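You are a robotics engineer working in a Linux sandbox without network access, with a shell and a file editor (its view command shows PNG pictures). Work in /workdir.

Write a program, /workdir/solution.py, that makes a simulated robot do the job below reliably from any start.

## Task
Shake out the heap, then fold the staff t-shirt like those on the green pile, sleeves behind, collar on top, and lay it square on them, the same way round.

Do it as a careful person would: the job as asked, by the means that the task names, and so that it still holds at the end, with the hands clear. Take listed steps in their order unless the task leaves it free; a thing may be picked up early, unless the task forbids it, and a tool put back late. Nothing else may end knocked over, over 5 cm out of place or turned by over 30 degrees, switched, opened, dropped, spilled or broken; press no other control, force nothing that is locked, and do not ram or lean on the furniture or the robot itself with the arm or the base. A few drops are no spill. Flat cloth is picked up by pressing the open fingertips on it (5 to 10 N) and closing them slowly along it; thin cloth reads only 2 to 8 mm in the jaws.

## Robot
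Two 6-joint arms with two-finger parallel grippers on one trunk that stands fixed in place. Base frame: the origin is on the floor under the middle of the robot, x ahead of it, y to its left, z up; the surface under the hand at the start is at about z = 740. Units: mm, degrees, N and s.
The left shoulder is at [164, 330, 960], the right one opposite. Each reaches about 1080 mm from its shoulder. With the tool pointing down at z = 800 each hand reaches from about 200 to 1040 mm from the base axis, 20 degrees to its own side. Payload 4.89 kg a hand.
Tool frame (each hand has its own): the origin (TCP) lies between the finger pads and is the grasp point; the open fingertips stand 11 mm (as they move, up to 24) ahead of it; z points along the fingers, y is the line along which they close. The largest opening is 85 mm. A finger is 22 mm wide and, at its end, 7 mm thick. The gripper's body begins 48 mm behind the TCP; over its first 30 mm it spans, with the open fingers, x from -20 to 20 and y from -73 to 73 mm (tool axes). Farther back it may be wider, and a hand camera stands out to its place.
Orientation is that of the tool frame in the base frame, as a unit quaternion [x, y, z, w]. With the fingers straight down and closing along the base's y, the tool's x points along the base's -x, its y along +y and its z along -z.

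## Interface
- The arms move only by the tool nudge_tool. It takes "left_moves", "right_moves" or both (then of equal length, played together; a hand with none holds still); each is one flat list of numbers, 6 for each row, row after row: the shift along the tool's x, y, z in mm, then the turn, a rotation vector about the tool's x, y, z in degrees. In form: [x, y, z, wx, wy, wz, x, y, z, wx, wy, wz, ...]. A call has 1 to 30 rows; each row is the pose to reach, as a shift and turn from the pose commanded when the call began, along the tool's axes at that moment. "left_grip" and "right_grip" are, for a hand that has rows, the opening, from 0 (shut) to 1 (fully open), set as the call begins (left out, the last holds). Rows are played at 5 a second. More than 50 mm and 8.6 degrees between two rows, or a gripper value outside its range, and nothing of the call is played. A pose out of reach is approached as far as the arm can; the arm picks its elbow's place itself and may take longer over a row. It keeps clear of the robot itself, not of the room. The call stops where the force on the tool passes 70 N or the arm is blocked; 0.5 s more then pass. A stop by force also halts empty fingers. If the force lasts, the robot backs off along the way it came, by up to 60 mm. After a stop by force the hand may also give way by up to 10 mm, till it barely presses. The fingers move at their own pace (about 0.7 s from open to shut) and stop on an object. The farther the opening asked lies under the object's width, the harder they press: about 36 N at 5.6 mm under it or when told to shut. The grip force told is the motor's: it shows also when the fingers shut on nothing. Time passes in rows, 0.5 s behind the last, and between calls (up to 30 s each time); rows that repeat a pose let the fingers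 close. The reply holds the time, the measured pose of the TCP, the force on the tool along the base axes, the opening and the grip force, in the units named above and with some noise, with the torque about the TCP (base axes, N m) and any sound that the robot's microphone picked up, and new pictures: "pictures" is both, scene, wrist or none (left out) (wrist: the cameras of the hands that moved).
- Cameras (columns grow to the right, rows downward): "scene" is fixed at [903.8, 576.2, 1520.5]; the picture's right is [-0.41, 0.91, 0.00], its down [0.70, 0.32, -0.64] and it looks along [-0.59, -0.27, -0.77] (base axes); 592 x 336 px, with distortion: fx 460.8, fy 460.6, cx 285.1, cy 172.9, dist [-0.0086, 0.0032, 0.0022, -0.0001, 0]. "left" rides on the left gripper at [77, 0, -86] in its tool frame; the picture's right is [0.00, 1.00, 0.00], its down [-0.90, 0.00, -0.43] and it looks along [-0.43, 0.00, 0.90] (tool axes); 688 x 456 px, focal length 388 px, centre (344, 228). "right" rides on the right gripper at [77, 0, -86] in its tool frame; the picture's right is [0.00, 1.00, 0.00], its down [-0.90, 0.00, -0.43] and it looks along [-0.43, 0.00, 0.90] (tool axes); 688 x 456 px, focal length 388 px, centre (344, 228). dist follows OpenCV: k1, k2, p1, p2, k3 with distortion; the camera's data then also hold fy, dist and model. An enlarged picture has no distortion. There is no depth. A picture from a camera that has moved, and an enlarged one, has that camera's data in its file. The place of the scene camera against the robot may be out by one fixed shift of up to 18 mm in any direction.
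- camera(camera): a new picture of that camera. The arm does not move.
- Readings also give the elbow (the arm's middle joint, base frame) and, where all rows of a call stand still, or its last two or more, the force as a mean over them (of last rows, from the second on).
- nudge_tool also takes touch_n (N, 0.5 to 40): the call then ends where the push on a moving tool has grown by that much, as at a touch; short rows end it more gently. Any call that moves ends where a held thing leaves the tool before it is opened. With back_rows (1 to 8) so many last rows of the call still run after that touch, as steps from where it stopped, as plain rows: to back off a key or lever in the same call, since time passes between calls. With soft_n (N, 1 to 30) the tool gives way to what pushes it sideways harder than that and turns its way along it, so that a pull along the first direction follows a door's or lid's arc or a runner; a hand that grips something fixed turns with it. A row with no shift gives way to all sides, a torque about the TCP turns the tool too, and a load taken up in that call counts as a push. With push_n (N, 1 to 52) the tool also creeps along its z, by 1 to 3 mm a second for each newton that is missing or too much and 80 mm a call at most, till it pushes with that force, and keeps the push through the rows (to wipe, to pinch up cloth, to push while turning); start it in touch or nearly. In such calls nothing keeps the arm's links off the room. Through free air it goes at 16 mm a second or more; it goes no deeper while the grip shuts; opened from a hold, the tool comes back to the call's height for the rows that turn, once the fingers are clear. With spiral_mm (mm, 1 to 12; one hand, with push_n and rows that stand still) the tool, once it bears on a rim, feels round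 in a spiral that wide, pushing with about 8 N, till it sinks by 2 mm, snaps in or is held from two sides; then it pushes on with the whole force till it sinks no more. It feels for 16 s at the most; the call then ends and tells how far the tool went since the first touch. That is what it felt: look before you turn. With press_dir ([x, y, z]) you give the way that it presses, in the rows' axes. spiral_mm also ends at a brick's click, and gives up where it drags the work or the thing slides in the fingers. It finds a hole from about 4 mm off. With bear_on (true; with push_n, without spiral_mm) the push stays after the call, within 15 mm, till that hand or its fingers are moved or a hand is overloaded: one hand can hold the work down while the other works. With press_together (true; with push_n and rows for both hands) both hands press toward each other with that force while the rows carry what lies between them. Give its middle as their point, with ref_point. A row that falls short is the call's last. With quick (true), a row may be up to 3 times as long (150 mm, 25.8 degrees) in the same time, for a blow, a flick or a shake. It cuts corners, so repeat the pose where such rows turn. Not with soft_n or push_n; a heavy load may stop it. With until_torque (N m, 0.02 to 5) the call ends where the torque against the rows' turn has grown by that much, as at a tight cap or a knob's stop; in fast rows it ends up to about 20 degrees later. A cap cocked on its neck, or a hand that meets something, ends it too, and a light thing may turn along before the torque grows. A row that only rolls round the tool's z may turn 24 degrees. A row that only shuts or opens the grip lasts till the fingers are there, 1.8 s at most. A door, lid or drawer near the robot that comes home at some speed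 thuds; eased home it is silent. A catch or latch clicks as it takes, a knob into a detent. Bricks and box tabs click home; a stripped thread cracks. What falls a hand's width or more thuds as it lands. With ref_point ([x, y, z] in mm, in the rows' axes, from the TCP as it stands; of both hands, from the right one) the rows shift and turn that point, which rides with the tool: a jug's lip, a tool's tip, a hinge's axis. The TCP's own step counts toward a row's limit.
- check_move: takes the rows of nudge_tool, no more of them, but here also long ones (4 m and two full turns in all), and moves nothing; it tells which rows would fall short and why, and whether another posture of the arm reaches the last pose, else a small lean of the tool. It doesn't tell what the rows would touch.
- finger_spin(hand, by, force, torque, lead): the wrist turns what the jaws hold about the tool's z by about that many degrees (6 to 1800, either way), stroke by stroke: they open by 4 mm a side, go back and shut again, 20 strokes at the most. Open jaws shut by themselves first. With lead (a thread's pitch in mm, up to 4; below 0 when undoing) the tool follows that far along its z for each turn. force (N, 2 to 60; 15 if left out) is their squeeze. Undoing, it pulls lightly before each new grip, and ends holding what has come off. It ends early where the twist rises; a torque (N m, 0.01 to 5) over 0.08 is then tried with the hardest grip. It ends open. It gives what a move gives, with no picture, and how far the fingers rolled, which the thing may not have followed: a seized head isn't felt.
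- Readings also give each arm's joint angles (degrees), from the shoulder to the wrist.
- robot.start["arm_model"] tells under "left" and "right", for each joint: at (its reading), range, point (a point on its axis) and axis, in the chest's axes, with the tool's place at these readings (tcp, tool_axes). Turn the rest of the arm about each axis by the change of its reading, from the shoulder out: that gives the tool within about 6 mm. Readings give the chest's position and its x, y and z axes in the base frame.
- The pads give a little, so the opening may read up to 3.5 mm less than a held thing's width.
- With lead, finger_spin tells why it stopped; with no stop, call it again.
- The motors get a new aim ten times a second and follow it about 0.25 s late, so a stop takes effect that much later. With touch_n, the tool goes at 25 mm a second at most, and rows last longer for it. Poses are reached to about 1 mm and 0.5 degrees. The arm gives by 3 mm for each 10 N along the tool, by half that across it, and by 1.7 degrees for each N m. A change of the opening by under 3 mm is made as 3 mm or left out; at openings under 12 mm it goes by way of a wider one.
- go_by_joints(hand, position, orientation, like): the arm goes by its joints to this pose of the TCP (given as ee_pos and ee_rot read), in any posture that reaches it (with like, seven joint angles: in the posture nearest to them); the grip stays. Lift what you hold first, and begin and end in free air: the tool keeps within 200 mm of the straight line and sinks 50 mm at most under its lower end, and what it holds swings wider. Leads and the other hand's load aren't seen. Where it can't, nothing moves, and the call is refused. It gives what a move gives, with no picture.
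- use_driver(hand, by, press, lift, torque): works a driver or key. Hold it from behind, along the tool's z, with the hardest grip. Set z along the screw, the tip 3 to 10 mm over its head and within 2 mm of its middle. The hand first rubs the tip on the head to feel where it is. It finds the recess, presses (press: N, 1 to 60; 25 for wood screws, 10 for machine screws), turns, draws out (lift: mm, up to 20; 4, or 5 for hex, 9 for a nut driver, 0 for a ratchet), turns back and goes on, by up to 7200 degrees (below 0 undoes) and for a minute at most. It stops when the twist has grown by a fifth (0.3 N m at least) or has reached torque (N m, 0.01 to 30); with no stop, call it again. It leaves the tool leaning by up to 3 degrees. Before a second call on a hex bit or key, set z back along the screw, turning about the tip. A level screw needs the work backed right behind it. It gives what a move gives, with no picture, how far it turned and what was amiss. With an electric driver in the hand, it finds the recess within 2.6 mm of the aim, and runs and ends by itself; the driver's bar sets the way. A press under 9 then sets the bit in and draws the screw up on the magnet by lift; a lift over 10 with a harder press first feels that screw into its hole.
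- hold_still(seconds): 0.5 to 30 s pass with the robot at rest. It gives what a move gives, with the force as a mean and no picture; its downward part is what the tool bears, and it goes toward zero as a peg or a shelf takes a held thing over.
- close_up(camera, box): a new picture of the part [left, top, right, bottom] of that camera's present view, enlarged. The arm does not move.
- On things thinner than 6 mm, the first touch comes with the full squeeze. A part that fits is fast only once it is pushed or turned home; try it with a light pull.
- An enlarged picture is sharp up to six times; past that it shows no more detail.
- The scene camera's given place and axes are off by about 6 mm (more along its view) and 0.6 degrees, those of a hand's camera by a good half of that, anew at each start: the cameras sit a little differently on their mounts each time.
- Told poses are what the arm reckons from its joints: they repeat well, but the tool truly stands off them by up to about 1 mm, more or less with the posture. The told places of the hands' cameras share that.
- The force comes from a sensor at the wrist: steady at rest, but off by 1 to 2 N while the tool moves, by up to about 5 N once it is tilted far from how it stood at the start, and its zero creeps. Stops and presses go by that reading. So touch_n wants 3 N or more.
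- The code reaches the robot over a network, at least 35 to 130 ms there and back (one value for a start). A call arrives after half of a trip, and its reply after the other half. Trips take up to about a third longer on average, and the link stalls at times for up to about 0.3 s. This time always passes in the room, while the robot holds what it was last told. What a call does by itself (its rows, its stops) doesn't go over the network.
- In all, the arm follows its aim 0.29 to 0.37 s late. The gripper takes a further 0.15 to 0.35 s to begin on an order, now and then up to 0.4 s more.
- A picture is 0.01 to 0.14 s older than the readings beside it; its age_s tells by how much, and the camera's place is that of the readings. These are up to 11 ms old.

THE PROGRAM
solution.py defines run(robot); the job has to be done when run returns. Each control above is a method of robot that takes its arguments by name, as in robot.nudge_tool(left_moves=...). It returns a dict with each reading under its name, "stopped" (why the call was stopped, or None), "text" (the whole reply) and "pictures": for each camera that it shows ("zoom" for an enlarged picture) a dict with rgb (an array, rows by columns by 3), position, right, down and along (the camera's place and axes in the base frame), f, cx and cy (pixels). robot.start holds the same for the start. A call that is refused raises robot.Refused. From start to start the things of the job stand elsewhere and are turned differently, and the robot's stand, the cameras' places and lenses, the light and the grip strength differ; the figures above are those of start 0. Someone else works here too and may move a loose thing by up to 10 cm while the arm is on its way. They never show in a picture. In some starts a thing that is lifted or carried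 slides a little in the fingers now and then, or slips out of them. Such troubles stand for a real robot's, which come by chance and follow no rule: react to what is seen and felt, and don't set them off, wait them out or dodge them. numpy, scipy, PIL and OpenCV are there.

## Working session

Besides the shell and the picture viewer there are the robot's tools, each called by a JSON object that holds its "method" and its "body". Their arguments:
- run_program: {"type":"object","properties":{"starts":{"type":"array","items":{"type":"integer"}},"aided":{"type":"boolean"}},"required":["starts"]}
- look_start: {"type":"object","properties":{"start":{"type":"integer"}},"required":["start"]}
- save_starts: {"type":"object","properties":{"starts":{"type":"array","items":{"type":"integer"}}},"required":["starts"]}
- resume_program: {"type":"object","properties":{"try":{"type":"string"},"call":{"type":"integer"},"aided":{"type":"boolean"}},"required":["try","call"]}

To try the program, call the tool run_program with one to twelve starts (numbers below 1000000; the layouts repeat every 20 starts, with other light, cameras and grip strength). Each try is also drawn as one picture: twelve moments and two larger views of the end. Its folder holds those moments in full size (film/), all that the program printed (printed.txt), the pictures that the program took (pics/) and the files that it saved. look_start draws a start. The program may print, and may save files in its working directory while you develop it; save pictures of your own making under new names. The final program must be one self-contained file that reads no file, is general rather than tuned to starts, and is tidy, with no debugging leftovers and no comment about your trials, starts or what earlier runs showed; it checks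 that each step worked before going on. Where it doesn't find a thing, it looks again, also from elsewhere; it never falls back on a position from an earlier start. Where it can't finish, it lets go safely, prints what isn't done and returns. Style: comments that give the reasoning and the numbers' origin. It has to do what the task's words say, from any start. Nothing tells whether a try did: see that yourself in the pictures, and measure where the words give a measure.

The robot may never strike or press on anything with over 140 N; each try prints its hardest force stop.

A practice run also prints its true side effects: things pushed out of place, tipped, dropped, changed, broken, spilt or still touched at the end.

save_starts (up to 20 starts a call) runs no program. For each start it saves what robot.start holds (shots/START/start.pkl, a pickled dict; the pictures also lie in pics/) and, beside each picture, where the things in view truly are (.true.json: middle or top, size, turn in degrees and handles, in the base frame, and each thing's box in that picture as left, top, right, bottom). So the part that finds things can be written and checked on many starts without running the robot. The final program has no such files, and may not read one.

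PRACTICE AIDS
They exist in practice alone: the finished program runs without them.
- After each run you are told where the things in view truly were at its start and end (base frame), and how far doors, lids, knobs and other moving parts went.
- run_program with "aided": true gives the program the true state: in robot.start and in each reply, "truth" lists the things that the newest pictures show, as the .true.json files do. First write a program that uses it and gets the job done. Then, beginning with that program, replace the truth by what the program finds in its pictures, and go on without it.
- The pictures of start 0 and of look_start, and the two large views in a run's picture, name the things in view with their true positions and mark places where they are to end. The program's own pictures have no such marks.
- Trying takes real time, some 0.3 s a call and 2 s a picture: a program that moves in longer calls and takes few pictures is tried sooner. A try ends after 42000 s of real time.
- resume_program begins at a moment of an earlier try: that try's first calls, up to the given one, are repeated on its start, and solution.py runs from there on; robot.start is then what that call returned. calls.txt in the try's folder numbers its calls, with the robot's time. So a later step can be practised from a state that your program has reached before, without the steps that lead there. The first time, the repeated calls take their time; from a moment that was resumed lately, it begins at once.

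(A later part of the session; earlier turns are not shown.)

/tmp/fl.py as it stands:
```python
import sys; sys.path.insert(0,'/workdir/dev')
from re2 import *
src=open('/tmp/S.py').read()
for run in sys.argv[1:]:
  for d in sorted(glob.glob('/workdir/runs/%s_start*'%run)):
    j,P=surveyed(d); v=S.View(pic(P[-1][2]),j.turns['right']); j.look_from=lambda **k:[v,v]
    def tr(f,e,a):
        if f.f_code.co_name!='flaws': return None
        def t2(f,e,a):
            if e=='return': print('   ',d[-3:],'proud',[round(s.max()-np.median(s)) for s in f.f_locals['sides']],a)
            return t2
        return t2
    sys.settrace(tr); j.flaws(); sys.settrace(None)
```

{"method": "run_program", "body": {"starts": [700,701,703,705,706,707,708,712,713,715,717,719]}}

```text
start 700: the program ran to its end; ended at 161 s after 86 calls; force stops 0; side effects: none; picture: runs/034_start700/film.png
truly, at the start (base frame, mm): green staff t-shirt middle [607.0, 362.0, 784.0], its own corners (two of the hem, then the upper outer ends) [[513.0, 354.0, 744.0], [618.0, 381.0, 742.0], [527.0, 237.0, 752.0], [538.0, 422.0, 741.0]], the middle of its top edge [716.0, 331.0, 745.0], 12% lying open; folded green t-shirt middle [585.0, -94.0, 769.0], turned -89.0 degrees; folded green t-shirt middle [591.0, -102.0, 749.0], turned -91.0 degrees
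truly, at the end (base frame, mm): green staff t-shirt middle [566.0, -101.0, 790.0], its own corners (two of the hem, then the upper outer ends) [[703.0, -78.0, 781.0], [714.0, -150.0, 781.0], [599.0, -39.0, 780.0], [633.0, -135.0, 792.0]], the middle of its top edge [745.0, -114.0, 781.0], 29% lying open
0 s: survey
18 s: shake_out
57 s: lay_by_side
78 s: lay_by_hem
101 s: fold_hem_under
122 s: lay_on_pile
Seen from above, shirt and pile together measure 291 by 354 mm
The shirt lies folded on the pile.

start 701: the program ran to its end; ended at 231 s after 111 calls; force stops 0; side effects: none; picture: runs/034_start701/film.png
truly, at the start (base frame, mm): green staff t-shirt middle [674.0, 317.0, 784.0], its own corners (two of the hem, then the upper outer ends) [[767.0, 325.0, 744.0], [663.0, 299.0, 742.0], [754.0, 443.0, 752.0], [742.0, 258.0, 741.0]], the middle of its top edge [564.0, 349.0, 745.0], 12% lying open; folded green t-shirt middle [634.0, -147.0, 769.0], turned -89.0 degrees; folded green t-shirt middle [640.0, -155.0, 749.0], turned -92.0 degrees
truly, at the end (base frame, mm): green staff t-shirt middle [603.0, -155.0, 791.0], its own corners (two of the hem, then the upper outer ends) [[738.0, -114.0, 789.0], [728.0, -187.0, 781.0], [642.0, -89.0, 781.0], [676.0, -200.0, 789.0]], the middle of its top edge [789.0, -156.0, 781.0], 29% lying open
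0 s: survey
19 s: shake_out
Setback: the cloth slipped out
64 s: shake_out
121 s: lay_by_side
145 s: lay_by_hem
171 s: fold_hem_under
195 s: lay_on_pile
Seen from above, shirt and pile together measure 290 by 364 mm
The shirt lies folded on the pile.

start 703: the program ran to its end; ended at 271 s after 141 calls; force stops 0; side effects: none; picture: runs/034_start703/film.png
truly, at the start (base frame, mm): green staff t-shirt middle [607.0, 362.0, 784.0], its own corners (two of the hem, then the upper outer ends) [[513.0, 354.0, 744.0], [618.0, 381.0, 742.0], [527.0, 237.0, 752.0], [538.0, 422.0, 741.0]], the middle of its top edge [716.0, 331.0, 745.0], 12% lying open; folded green t-shirt middle [585.0, -94.0, 769.0], turned -89.0 degrees; folded green t-shirt middle [591.0, -102.0, 749.0], turned -91.0 degrees
truly, at the end (base frame, mm): green staff t-shirt middle [566.0, -99.0, 791.0], its own corners (two of the hem, then the upper outer ends) [[713.0, -41.0, 781.0], [704.0, -114.0, 781.0], [623.0, -47.0, 780.0], [598.0, -146.0, 793.0]], the middle of its top edge [741.0, -84.0, 781.0], 27% lying open
0 s: survey
19 s: shake_out
58 s: lay_by_side
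80 s: lay_by_hem
103 s: fold_hem_under
124 s: shake_out
165 s: lay_by_side
187 s: lay_by_hem
213 s: fold_hem_under
234 s: lay_on_pile
Seen from above, shirt and pile together measure 288 by 357 mm
The shirt lies folded on the pile.

start 705: the program ran to its end; ended at 322 s after 153 calls; force stops 0; side effects: none; picture: runs/034_start705/film.png
truly, at the start (base frame, mm): green staff t-shirt middle [623.0, 317.0, 784.0], its own corners (two of the hem, then the upper outer ends) [[717.0, 326.0, 744.0], [613.0, 299.0, 742.0], [704.0, 443.0, 752.0], [692.0, 258.0, 741.0]], the middle of its top edge [514.0, 349.0, 745.0], 12% lying open; folded green t-shirt middle [572.0, -94.0, 769.0], turned -89.0 degrees; folded green t-shirt middle [578.0, -101.0, 749.0], turned -92.0 degrees
truly, at the end (base frame, mm): green staff t-shirt middle [540.0, -102.0, 791.0], its own corners (two of the hem, then the upper outer ends) [[680.0, -30.0, 781.0], [645.0, -113.0, 781.0], [587.0, -48.0, 782.0], [599.0, -159.0, 789.0]], the middle of its top edge [729.0, -93.0, 781.0], 29% lying open
0 s: survey
20 s: shake_out
80 s: shake_out
121 s: lay_by_side
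145 s: lay_by_hem
168 s: lay_by_side
192 s: shake_out
234 s: lay_by_side
258 s: fold_hem_under
285 s: lay_on_pile
Seen from above, shirt and pile together measure 291 by 362 mm
The shirt lies folded on the pile.

start 706: the program ran to its end; ended at 163 s after 86 calls; force stops 0; side effects: none; picture: runs/034_start706/film.png
truly, at the start (base frame, mm): green staff t-shirt middle [707.0, 362.0, 784.0], its own corners (two of the hem, then the upper outer ends) [[613.0, 354.0, 744.0], [718.0, 381.0, 742.0], [627.0, 237.0, 752.0], [638.0, 422.0, 741.0]], the middle of its top edge [816.0, 331.0, 745.0], 12% lying open; folded green t-shirt middle [685.0, -125.0, 769.0], turned -90.0 degrees; folded green t-shirt middle [691.0, -133.0, 749.0], turned -93.0 degrees
truly, at the end (base frame, mm): green staff t-shirt middle [660.0, -127.0, 790.0], its own corners (two of the hem, then the upper outer ends) [[788.0, -86.0, 781.0], [776.0, -157.0, 785.0], [719.0, -81.0, 780.0], [724.0, -138.0, 797.0]], the middle of its top edge [853.0, -128.0, 781.0], 30% lying open
0 s: survey
18 s: shake_out
57 s: lay_by_side
82 s: lay_by_hem
107 s: fold_hem_under
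127 s: lay_on_pile
Seen from above, shirt and pile together measure 288 by 364 mm
The shirt lies folded on the pile.

start 707: the program ran to its end; ended at 171 s after 87 calls; force stops 0; side effects: none; picture: runs/034_start707/film.png
truly, at the start (base frame, mm): green staff t-shirt middle [524.0, 217.0, 784.0], its own corners (two of the hem, then the upper outer ends) [[617.0, 225.0, 744.0], [513.0, 199.0, 742.0], [604.0, 343.0, 752.0], [592.0, 158.0, 741.0]], the middle of its top edge [414.0, 249.0, 745.0], 12% lying open; folded green t-shirt middle [491.0, -224.0, 769.0], turned -88.0 degrees; folded green t-shirt middle [497.0, -230.0, 749.0], turned -91.0 degrees; laundry tub middle [840.0, -228.0, 790.0], turned -90.0 degrees
truly, at the end (base frame, mm): green staff t-shirt middle [462.0, -230.0, 792.0], its own corners (two of the hem, then the upper outer ends) [[611.0, -169.0, 781.0], [595.0, -239.0, 781.0], [494.0, -174.0, 780.0], [517.0, -239.0, 787.0]], the middle of its top edge [652.0, -236.0, 781.0], 29% lying open
0 s: survey
20 s: shake_out
61 s: lay_by_side
83 s: lay_by_hem
106 s: fold_hem_under
134 s: lay_on_pile
Seen from above, shirt and pile together measure 285 by 369 mm
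The shirt lies folded on the pile.

start 708: the program ran to its end; ended at 394 s after 184 calls; force stops 0; side effects: none; picture: runs/034_start708/film.png
truly, at the start (base frame, mm): green staff t-shirt middle [624.0, 267.0, 784.0], its own corners (two of the hem, then the upper outer ends) [[717.0, 275.0, 744.0], [613.0, 249.0, 742.0], [704.0, 393.0, 752.0], [692.0, 208.0, 741.0]], the middle of its top edge [514.0, 299.0, 745.0], 12% lying open; folded green t-shirt middle [592.0, -142.0, 769.0], turned -90.0 degrees; folded green t-shirt middle [598.0, -151.0, 749.0], turned -93.0 degrees
truly, at the end (base frame, mm): green staff t-shirt middle [571.0, -150.0, 791.0], its own corners (two of the hem, then the upper outer ends) [[726.0, -113.0, 791.0], [702.0, -196.0, 781.0], [608.0, -100.0, 780.0], [629.0, -181.0, 793.0]], the middle of its top edge [749.0, -154.0, 781.0], 28% lying open
0 s: survey
21 s: shake_out
79 s: shake_out
119 s: lay_by_side
142 s: lay_by_hem
167 s: fold_hem_under
189 s: lay_on_pile
Seen from above, shirt and pile together measure 304 by 356 mm
To be folded again: the shirt's outline is 20 by -9 mm off the pile's size
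225 s: take_back
287 s: lay_by_side
310 s: lay_by_hem
334 s: fold_hem_under
357 s: lay_on_pile
Seen from above, shirt and pile together measure 290 by 351 mm
The shirt lies folded on the pile.

start 712: the program ran to its end; ended at 226 s after 110 calls; force stops 0; side effects: none; picture: runs/034_start712/film.png
truly, at the start (base frame, mm): green staff t-shirt middle [607.0, 363.0, 784.0], its own corners (two of the hem, then the upper outer ends) [[513.0, 354.0, 744.0], [617.0, 381.0, 742.0], [526.0, 237.0, 752.0], [538.0, 422.0, 741.0]], the middle of its top edge [716.0, 331.0, 745.0], 12% lying open; folded green t-shirt middle [585.0, -107.0, 769.0], turned -88.0 degrees; folded green t-shirt middle [591.0, -114.0, 749.0], turned -91.0 degrees
truly, at the end (base frame, mm): green staff t-shirt middle [565.0, -111.0, 791.0], its own corners (two of the hem, then the upper outer ends) [[700.0, -79.0, 790.0], [700.0, -163.0, 781.0], [621.0, -55.0, 780.0], [618.0, -135.0, 786.0]], the middle of its top edge [751.0, -108.0, 781.0], 29% lying open
0 s: survey
19 s: shake_out
73 s: shake_out
116 s: lay_by_side
138 s: lay_by_hem
162 s: fold_hem_under
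186 s: lay_on_pile
Seen from above, shirt and pile together measure 292 by 359 mm
The shirt lies folded on the pile.

start 713: the program ran to its end; ended at 519 s after 245 calls; force stops 0; side effects: none; picture: runs/034_start713/film.png
truly, at the start (base frame, mm): green staff t-shirt middle [707.0, 362.0, 784.0], its own corners (two of the hem, then the upper outer ends) [[613.0, 354.0, 744.0], [718.0, 381.0, 742.0], [627.0, 237.0, 752.0], [638.0, 422.0, 741.0]], the middle of its top edge [816.0, 331.0, 745.0], 12% lying open; folded green t-shirt middle [675.0, -89.0, 769.0], turned -89.0 degrees; folded green t-shirt middle [682.0, -96.0, 749.0], turned -91.0 degrees
truly, at the end (base frame, mm): green staff t-shirt middle [657.0, -94.0, 791.0], its own corners (two of the hem, then the upper outer ends) [[793.0, -51.0, 781.0], [786.0, -133.0, 781.0], [699.0, -45.0, 780.0], [728.0, -122.0, 795.0]], the middle of its top edge [847.0, -98.0, 781.0], 29% lying open
0 s: survey
20 s: shake_out
80 s: shake_out
122 s: shake_out
164 s: shake_out
205 s: lay_by_side
228 s: lay_by_side
251 s: shake_out
292 s: lay_by_diagonal
318 s: lay_by_side
341 s: lay_by_hem
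365 s: shake_out
411 s: lay_by_side
433 s: lay_by_hem
456 s: fold_hem_under
478 s: lay_on_pile
Seen from above, shirt and pile together measure 301 by 364 mm
The shirt lies folded on the pile.

start 715: the program ran to its end; ended at 249 s after 124 calls; force stops 0; side effects: none; picture: runs/034_start715/film.png
truly, at the start (base frame, mm): green staff t-shirt middle [524.0, 317.0, 784.0], its own corners (two of the hem, then the upper outer ends) [[617.0, 325.0, 744.0], [513.0, 299.0, 742.0], [604.0, 443.0, 752.0], [592.0, 258.0, 741.0]], the middle of its top edge [414.0, 349.0, 745.0], 12% lying open; folded green t-shirt middle [480.0, -131.0, 769.0], turned -87.0 degrees; folded green t-shirt middle [485.0, -136.0, 749.0], turned -90.0 degrees
truly, at the end (base frame, mm): green staff t-shirt middle [457.0, -138.0, 791.0], its own corners (two of the hem, then the upper outer ends) [[604.0, -104.0, 781.0], [592.0, -173.0, 781.0], [493.0, -81.0, 780.0], [524.0, -172.0, 793.0]], the middle of its top edge [637.0, -138.0, 781.0], 29% lying open
0 s: survey
18 s: shake_out
Setback: a pinch came up empty
36 s: shake_out
94 s: shake_out
135 s: lay_by_side
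159 s: lay_by_hem
188 s: fold_hem_under
210 s: lay_on_pile
Seen from above, shirt and pile together measure 290 by 353 mm
The shirt lies folded on the pile.

start 717: the program ran to its end; ended at 213 s after 109 calls; force stops 0; side effects: none; picture: runs/034_start717/film.png
truly, at the start (base frame, mm): green staff t-shirt middle [607.0, 362.0, 784.0], its own corners (two of the hem, then the upper outer ends) [[513.0, 354.0, 744.0], [618.0, 381.0, 742.0], [527.0, 237.0, 752.0], [538.0, 422.0, 741.0]], the middle of its top edge [716.0, 331.0, 745.0], 12% lying open; folded green t-shirt middle [579.0, -103.0, 769.0], turned -86.0 degrees; folded green t-shirt middle [584.0, -108.0, 749.0], turned -89.0 degrees
truly, at the end (base frame, mm): green staff t-shirt middle [550.0, -117.0, 790.0], its own corners (two of the hem, then the upper outer ends) [[675.0, -42.0, 781.0], [666.0, -142.0, 788.0], [601.0, -79.0, 780.0], [625.0, -150.0, 794.0]], the middle of its top edge [742.0, -112.0, 781.0], 30% lying open
0 s: survey
20 s: shake_out
Setback: the cloth slipped out
37 s: shake_out
109 s: lay_by_side
131 s: lay_by_hem
155 s: fold_hem_under
177 s: lay_on_pile
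Seen from above, shirt and pile together measure 299 by 373 mm
The shirt lies folded on the pile.

start 719: the program ran to its end; ended at 167 s after 85 calls; force stops 0; side effects: none; picture: runs/034_start719/film.png
truly, at the start (base frame, mm): green staff t-shirt middle [557.0, 312.0, 784.0], its own corners (two of the hem, then the upper outer ends) [[463.0, 304.0, 744.0], [568.0, 331.0, 742.0], [476.0, 187.0, 752.0], [488.0, 372.0, 741.0]], the middle of its top edge [666.0, 281.0, 745.0], 12% lying open; folded green t-shirt middle [527.0, -170.0, 769.0], turned -89.0 degrees; folded green t-shirt middle [533.0, -178.0, 749.0], turned -92.0 degrees
truly, at the end (base frame, mm): green staff t-shirt middle [506.0, -176.0, 791.0], its own corners (two of the hem, then the upper outer ends) [[645.0, -147.0, 781.0], [639.0, -205.0, 781.0], [558.0, -119.0, 780.0], [564.0, -198.0, 788.0]], the middle of its top edge [689.0, -181.0, 781.0], 28% lying open
0 s: survey
20 s: shake_out
62 s: lay_by_side
84 s: lay_by_hem
107 s: fold_hem_under
129 s: lay_on_pile
Seen from above, shirt and pile together measure 286 by 368 mm
The shirt lies folded on the pile.
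```

```bash
cd /workdir/dev; cmp ../solution.py final_b7.py && echo same; ls /tmp/S.py || cp final_b7.py /tmp/S.py; python fin2.py 034; cp /tmp/m.png /tmp/m34.png; python /tmp/fl.py 034 | sed 's/Seen from above, shirt and pile together measure//' | paste - -
```

```text
same
/tmp/S.py
700 -147..141(288) -146..138(284) -143..137(280) -143..137(280) -144..138(282) v -3..352 rect [289. 354.] ang -0.7 cup [-11. 220.] -2.9 pile [584. -98.] -179.6
701 -145..143(288) -147..139(286) -147..137(284) -146..139(286) -145..140(285) v 1..365 rect [290. 364.] ang -0.2 cup [ -8. 221.] -1.7 pile [ 633. -150.] -179.8
703 -143..139(282) -144..140(285) -145..141(286) -141..144(285) -141..143(284) v -3..354 rect [288. 357.] ang -1.0 cup [ -2. 219.] 2.3 pile [585. -96.] -179.0
705 -144..136(280) -146..136(282) -145..139(284) -145..142(286) -149..142(291) v 1..364 rect [291. 362.] ang 0.9 cup [  7. 225.] 0.1 pile [571. -96.] -179.4
706 -139..143(282) -143..143(286) -145..139(284) -144..141(285) -141..136(277) v -7..359 rect [287. 364.] ang 0.7 cup [ -5. 217.] 1.4 pile [ 683. -126.] -180.1
707 -141..141(282) -142..139(280) -142..135(276) -140..134(274) -137..137(274) v 2..371 rect [283. 369.] ang 0.8 cup [ -9. 232.] -1.7 pile [ 490. -225.] -178.7
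708 -151..139(289) -150..134(284) -150..135(285) -144..135(279) -143..137(281) v 2..354 rect [289. 351.] ang 0.3 cup [ -8. 219.] -0.0 pile [ 593. -144.] -180.7
712 -148..136(284) -143..143(286) -142..142(284) -145..139(284) -138..138(276) v -4..353 rect [291. 358.] ang -0.2 cup [ -5. 214.] -0.6 pile [ 586. -109.] -179.1
713 -148..150(298) -148..152(300) -149..145(294) -143..142(285) -151..138(290) v -10..354 rect [301. 364.] ang 0.7 cup [  1. 216.] -0.1 pile [676. -90.] -179.4
715 -148..140(288) -149..139(288) -148..138(285) -145..138(283) -152..136(288) v 2..354 rect [290. 352.] ang 0.6 cup [ -6. 225.] -1.1 pile [ 480. -132.] -177.5
717 -155..137(292) -155..141(296) -157..138(295) -157..139(296) -153..140(292) v -3..370 rect [299. 374.] ang 0.2 cup [  3. 221.] -0.6 pile [ 579. -105.] -177.2
719 -144..140(284) -145..141(286) -145..135(280) -141..134(275) -138..134(272) v -9..361 rect [286. 369.] ang -0.5 cup [ -8. 226.] 0.5 pile [ 528. -172.] -179.5
 289 by 355 mm	    700 proud [5, 3, 2] []
 290 by 364 mm	    701 proud [4, 1, 5] []
 288 by 357 mm	    703 proud [2, 2, 2] []
 291 by 362 mm	    705 proud [5, 1, 7] []
 288 by 364 mm	    706 proud [2, 3, 2] []
 284 by 369 mm	    707 proud [5, 2, 14] []
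 289 by 351 mm	    708 proud [4, 2, 3] []
 292 by 358 mm	    712 proud [4, 5, 1] []
 301 by 364 mm	    713 proud [5, 2, 3] []
 291 by 351 mm	    715 proud [2, 2, 3] []
 299 by 374 mm	    717 proud [3, 2, 8] []
 286 by 370 mm	    719 proud [5, 2, 4] []
```

View /tmp/m34.png

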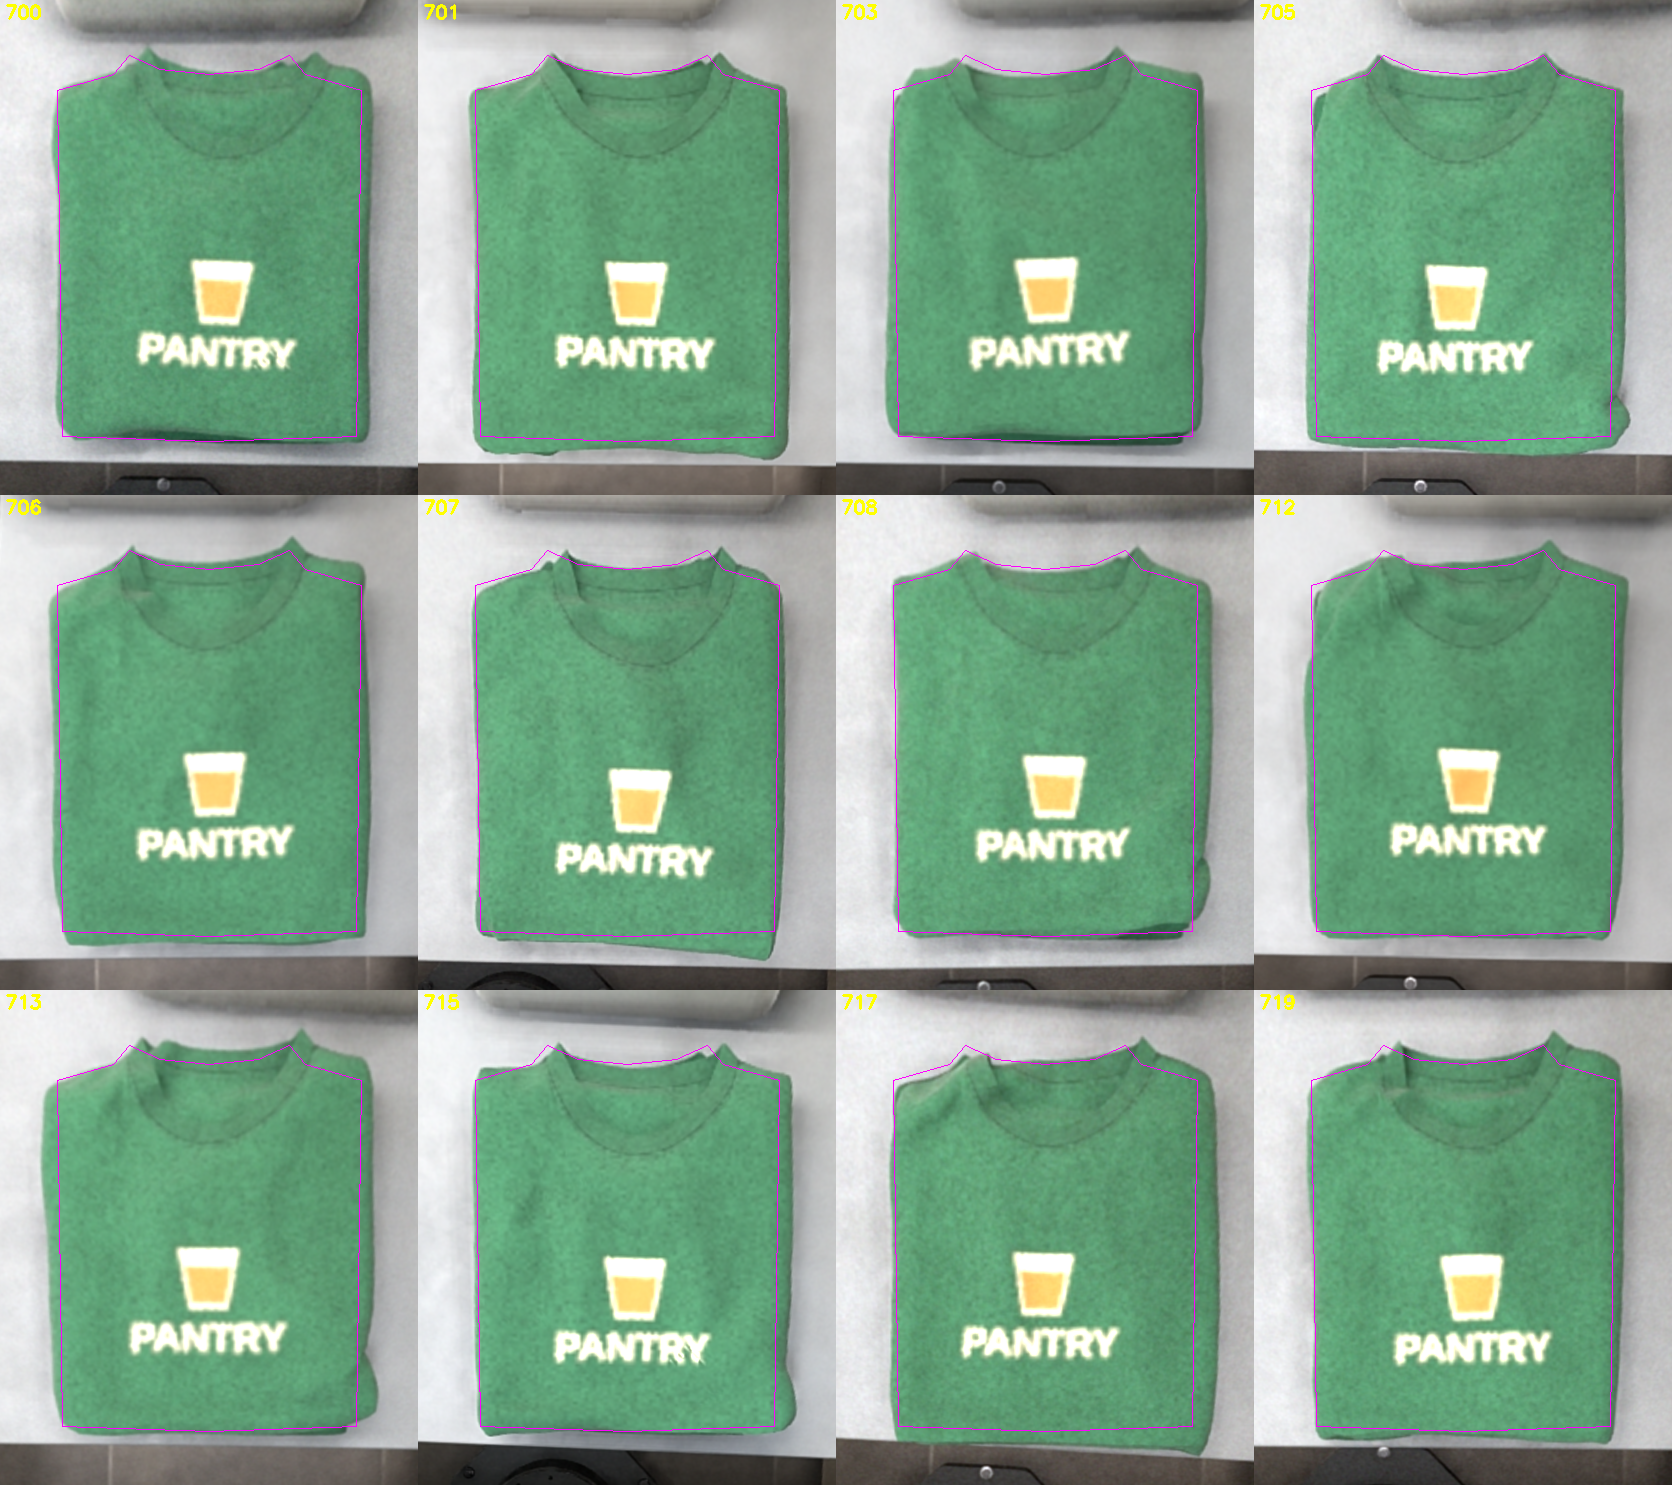

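```bash
cd /workdir; cmp solution.py dev/final_b7.py && cmp solution.py runs/034_start700/solution.py && echo "delivered file = tested file"; grep -n -E '^(import|from) ' solution.py; grep -c -i -E 'open\(|pickle|truth|/workdir|/tmp' solution.py; grep -h -i -E 'force|thud' runs/034_start*/printed.txt | sort | uniq -c; python - <<'E'
import cv2,numpy as np
ims=[cv2.imread(f'runs/034_start{s}/film.png') for s in (701,717)]
cv2.imwrite('/tmp/m.png',np.vstack([i[:590] for i in ims]))
E
```

```text
delivered file = tested file
4:from them, and draw it over the table's edge. What changes is the two places:
16:import itertools
18:import cv2
19:import numpy as np
20:from scipy import ndimage, optimize, spatial
21:from scipy.spatial.transform import Rotation as Rot
0
```

View /tmp/m.png

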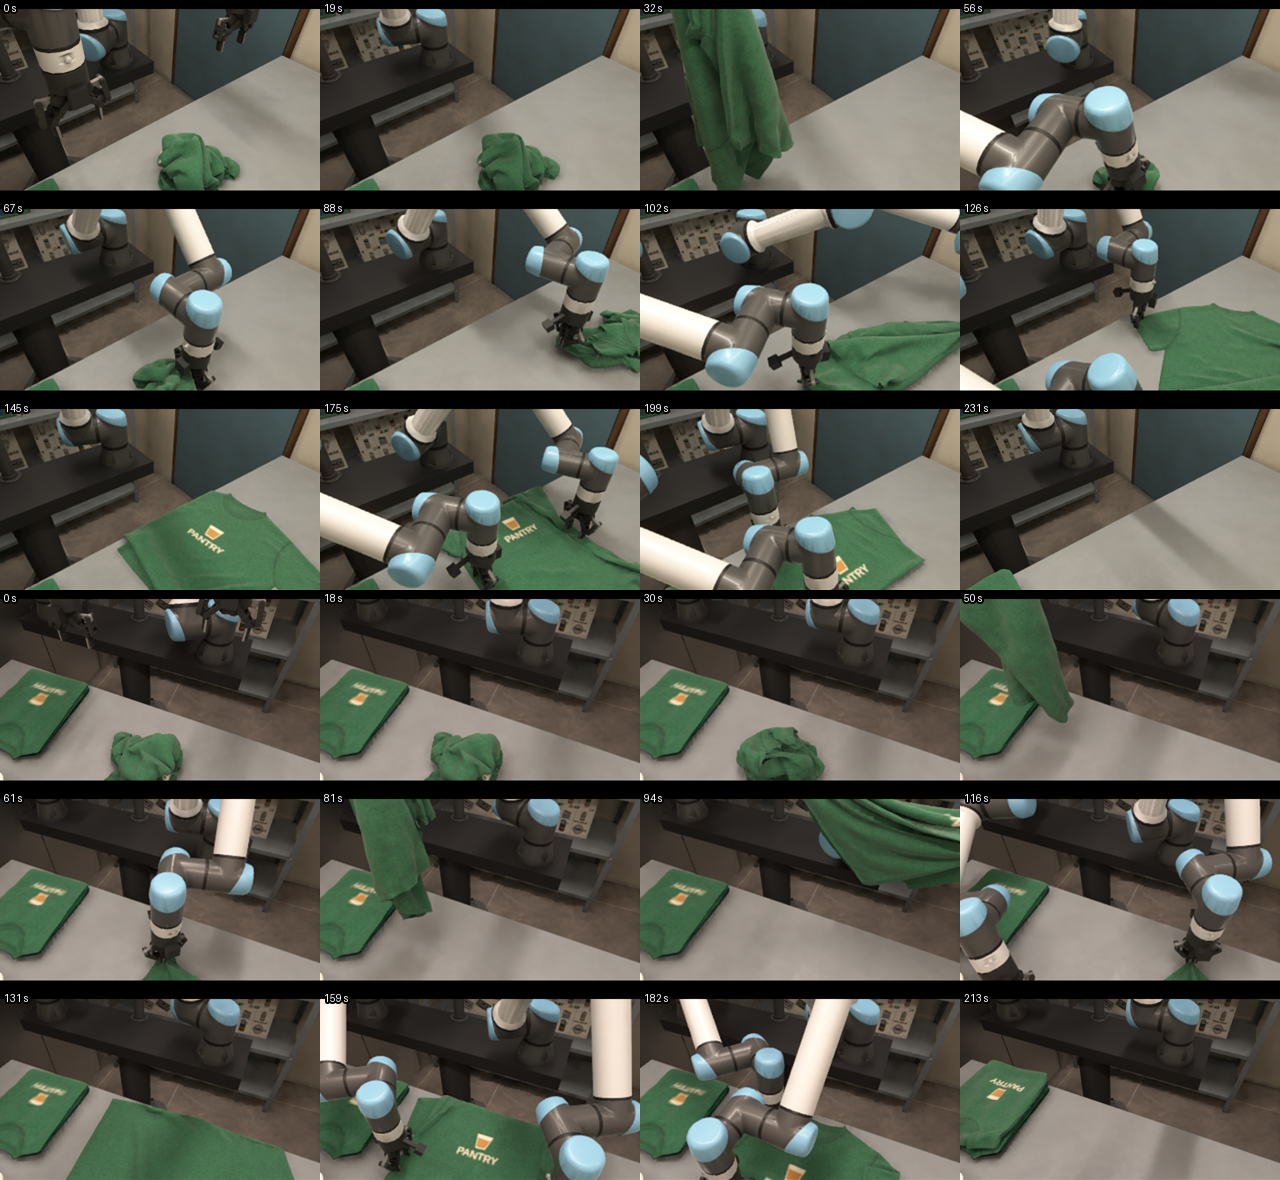

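```bash
cd /workdir && cmp solution.py dev/final_b7.py && echo same && python3 -m py_compile solution.py && echo compiles && wc -l solution.py && grep -nE "open\(|np\.load|imread|imwrite|pickle|truth|\.save\(" solution.py; ls -d */ | head -30
```

```text
same
compiles
1236 solution.py
__pycache__/
dev/
keep/
pics/
runs/
shots/
start0/
```

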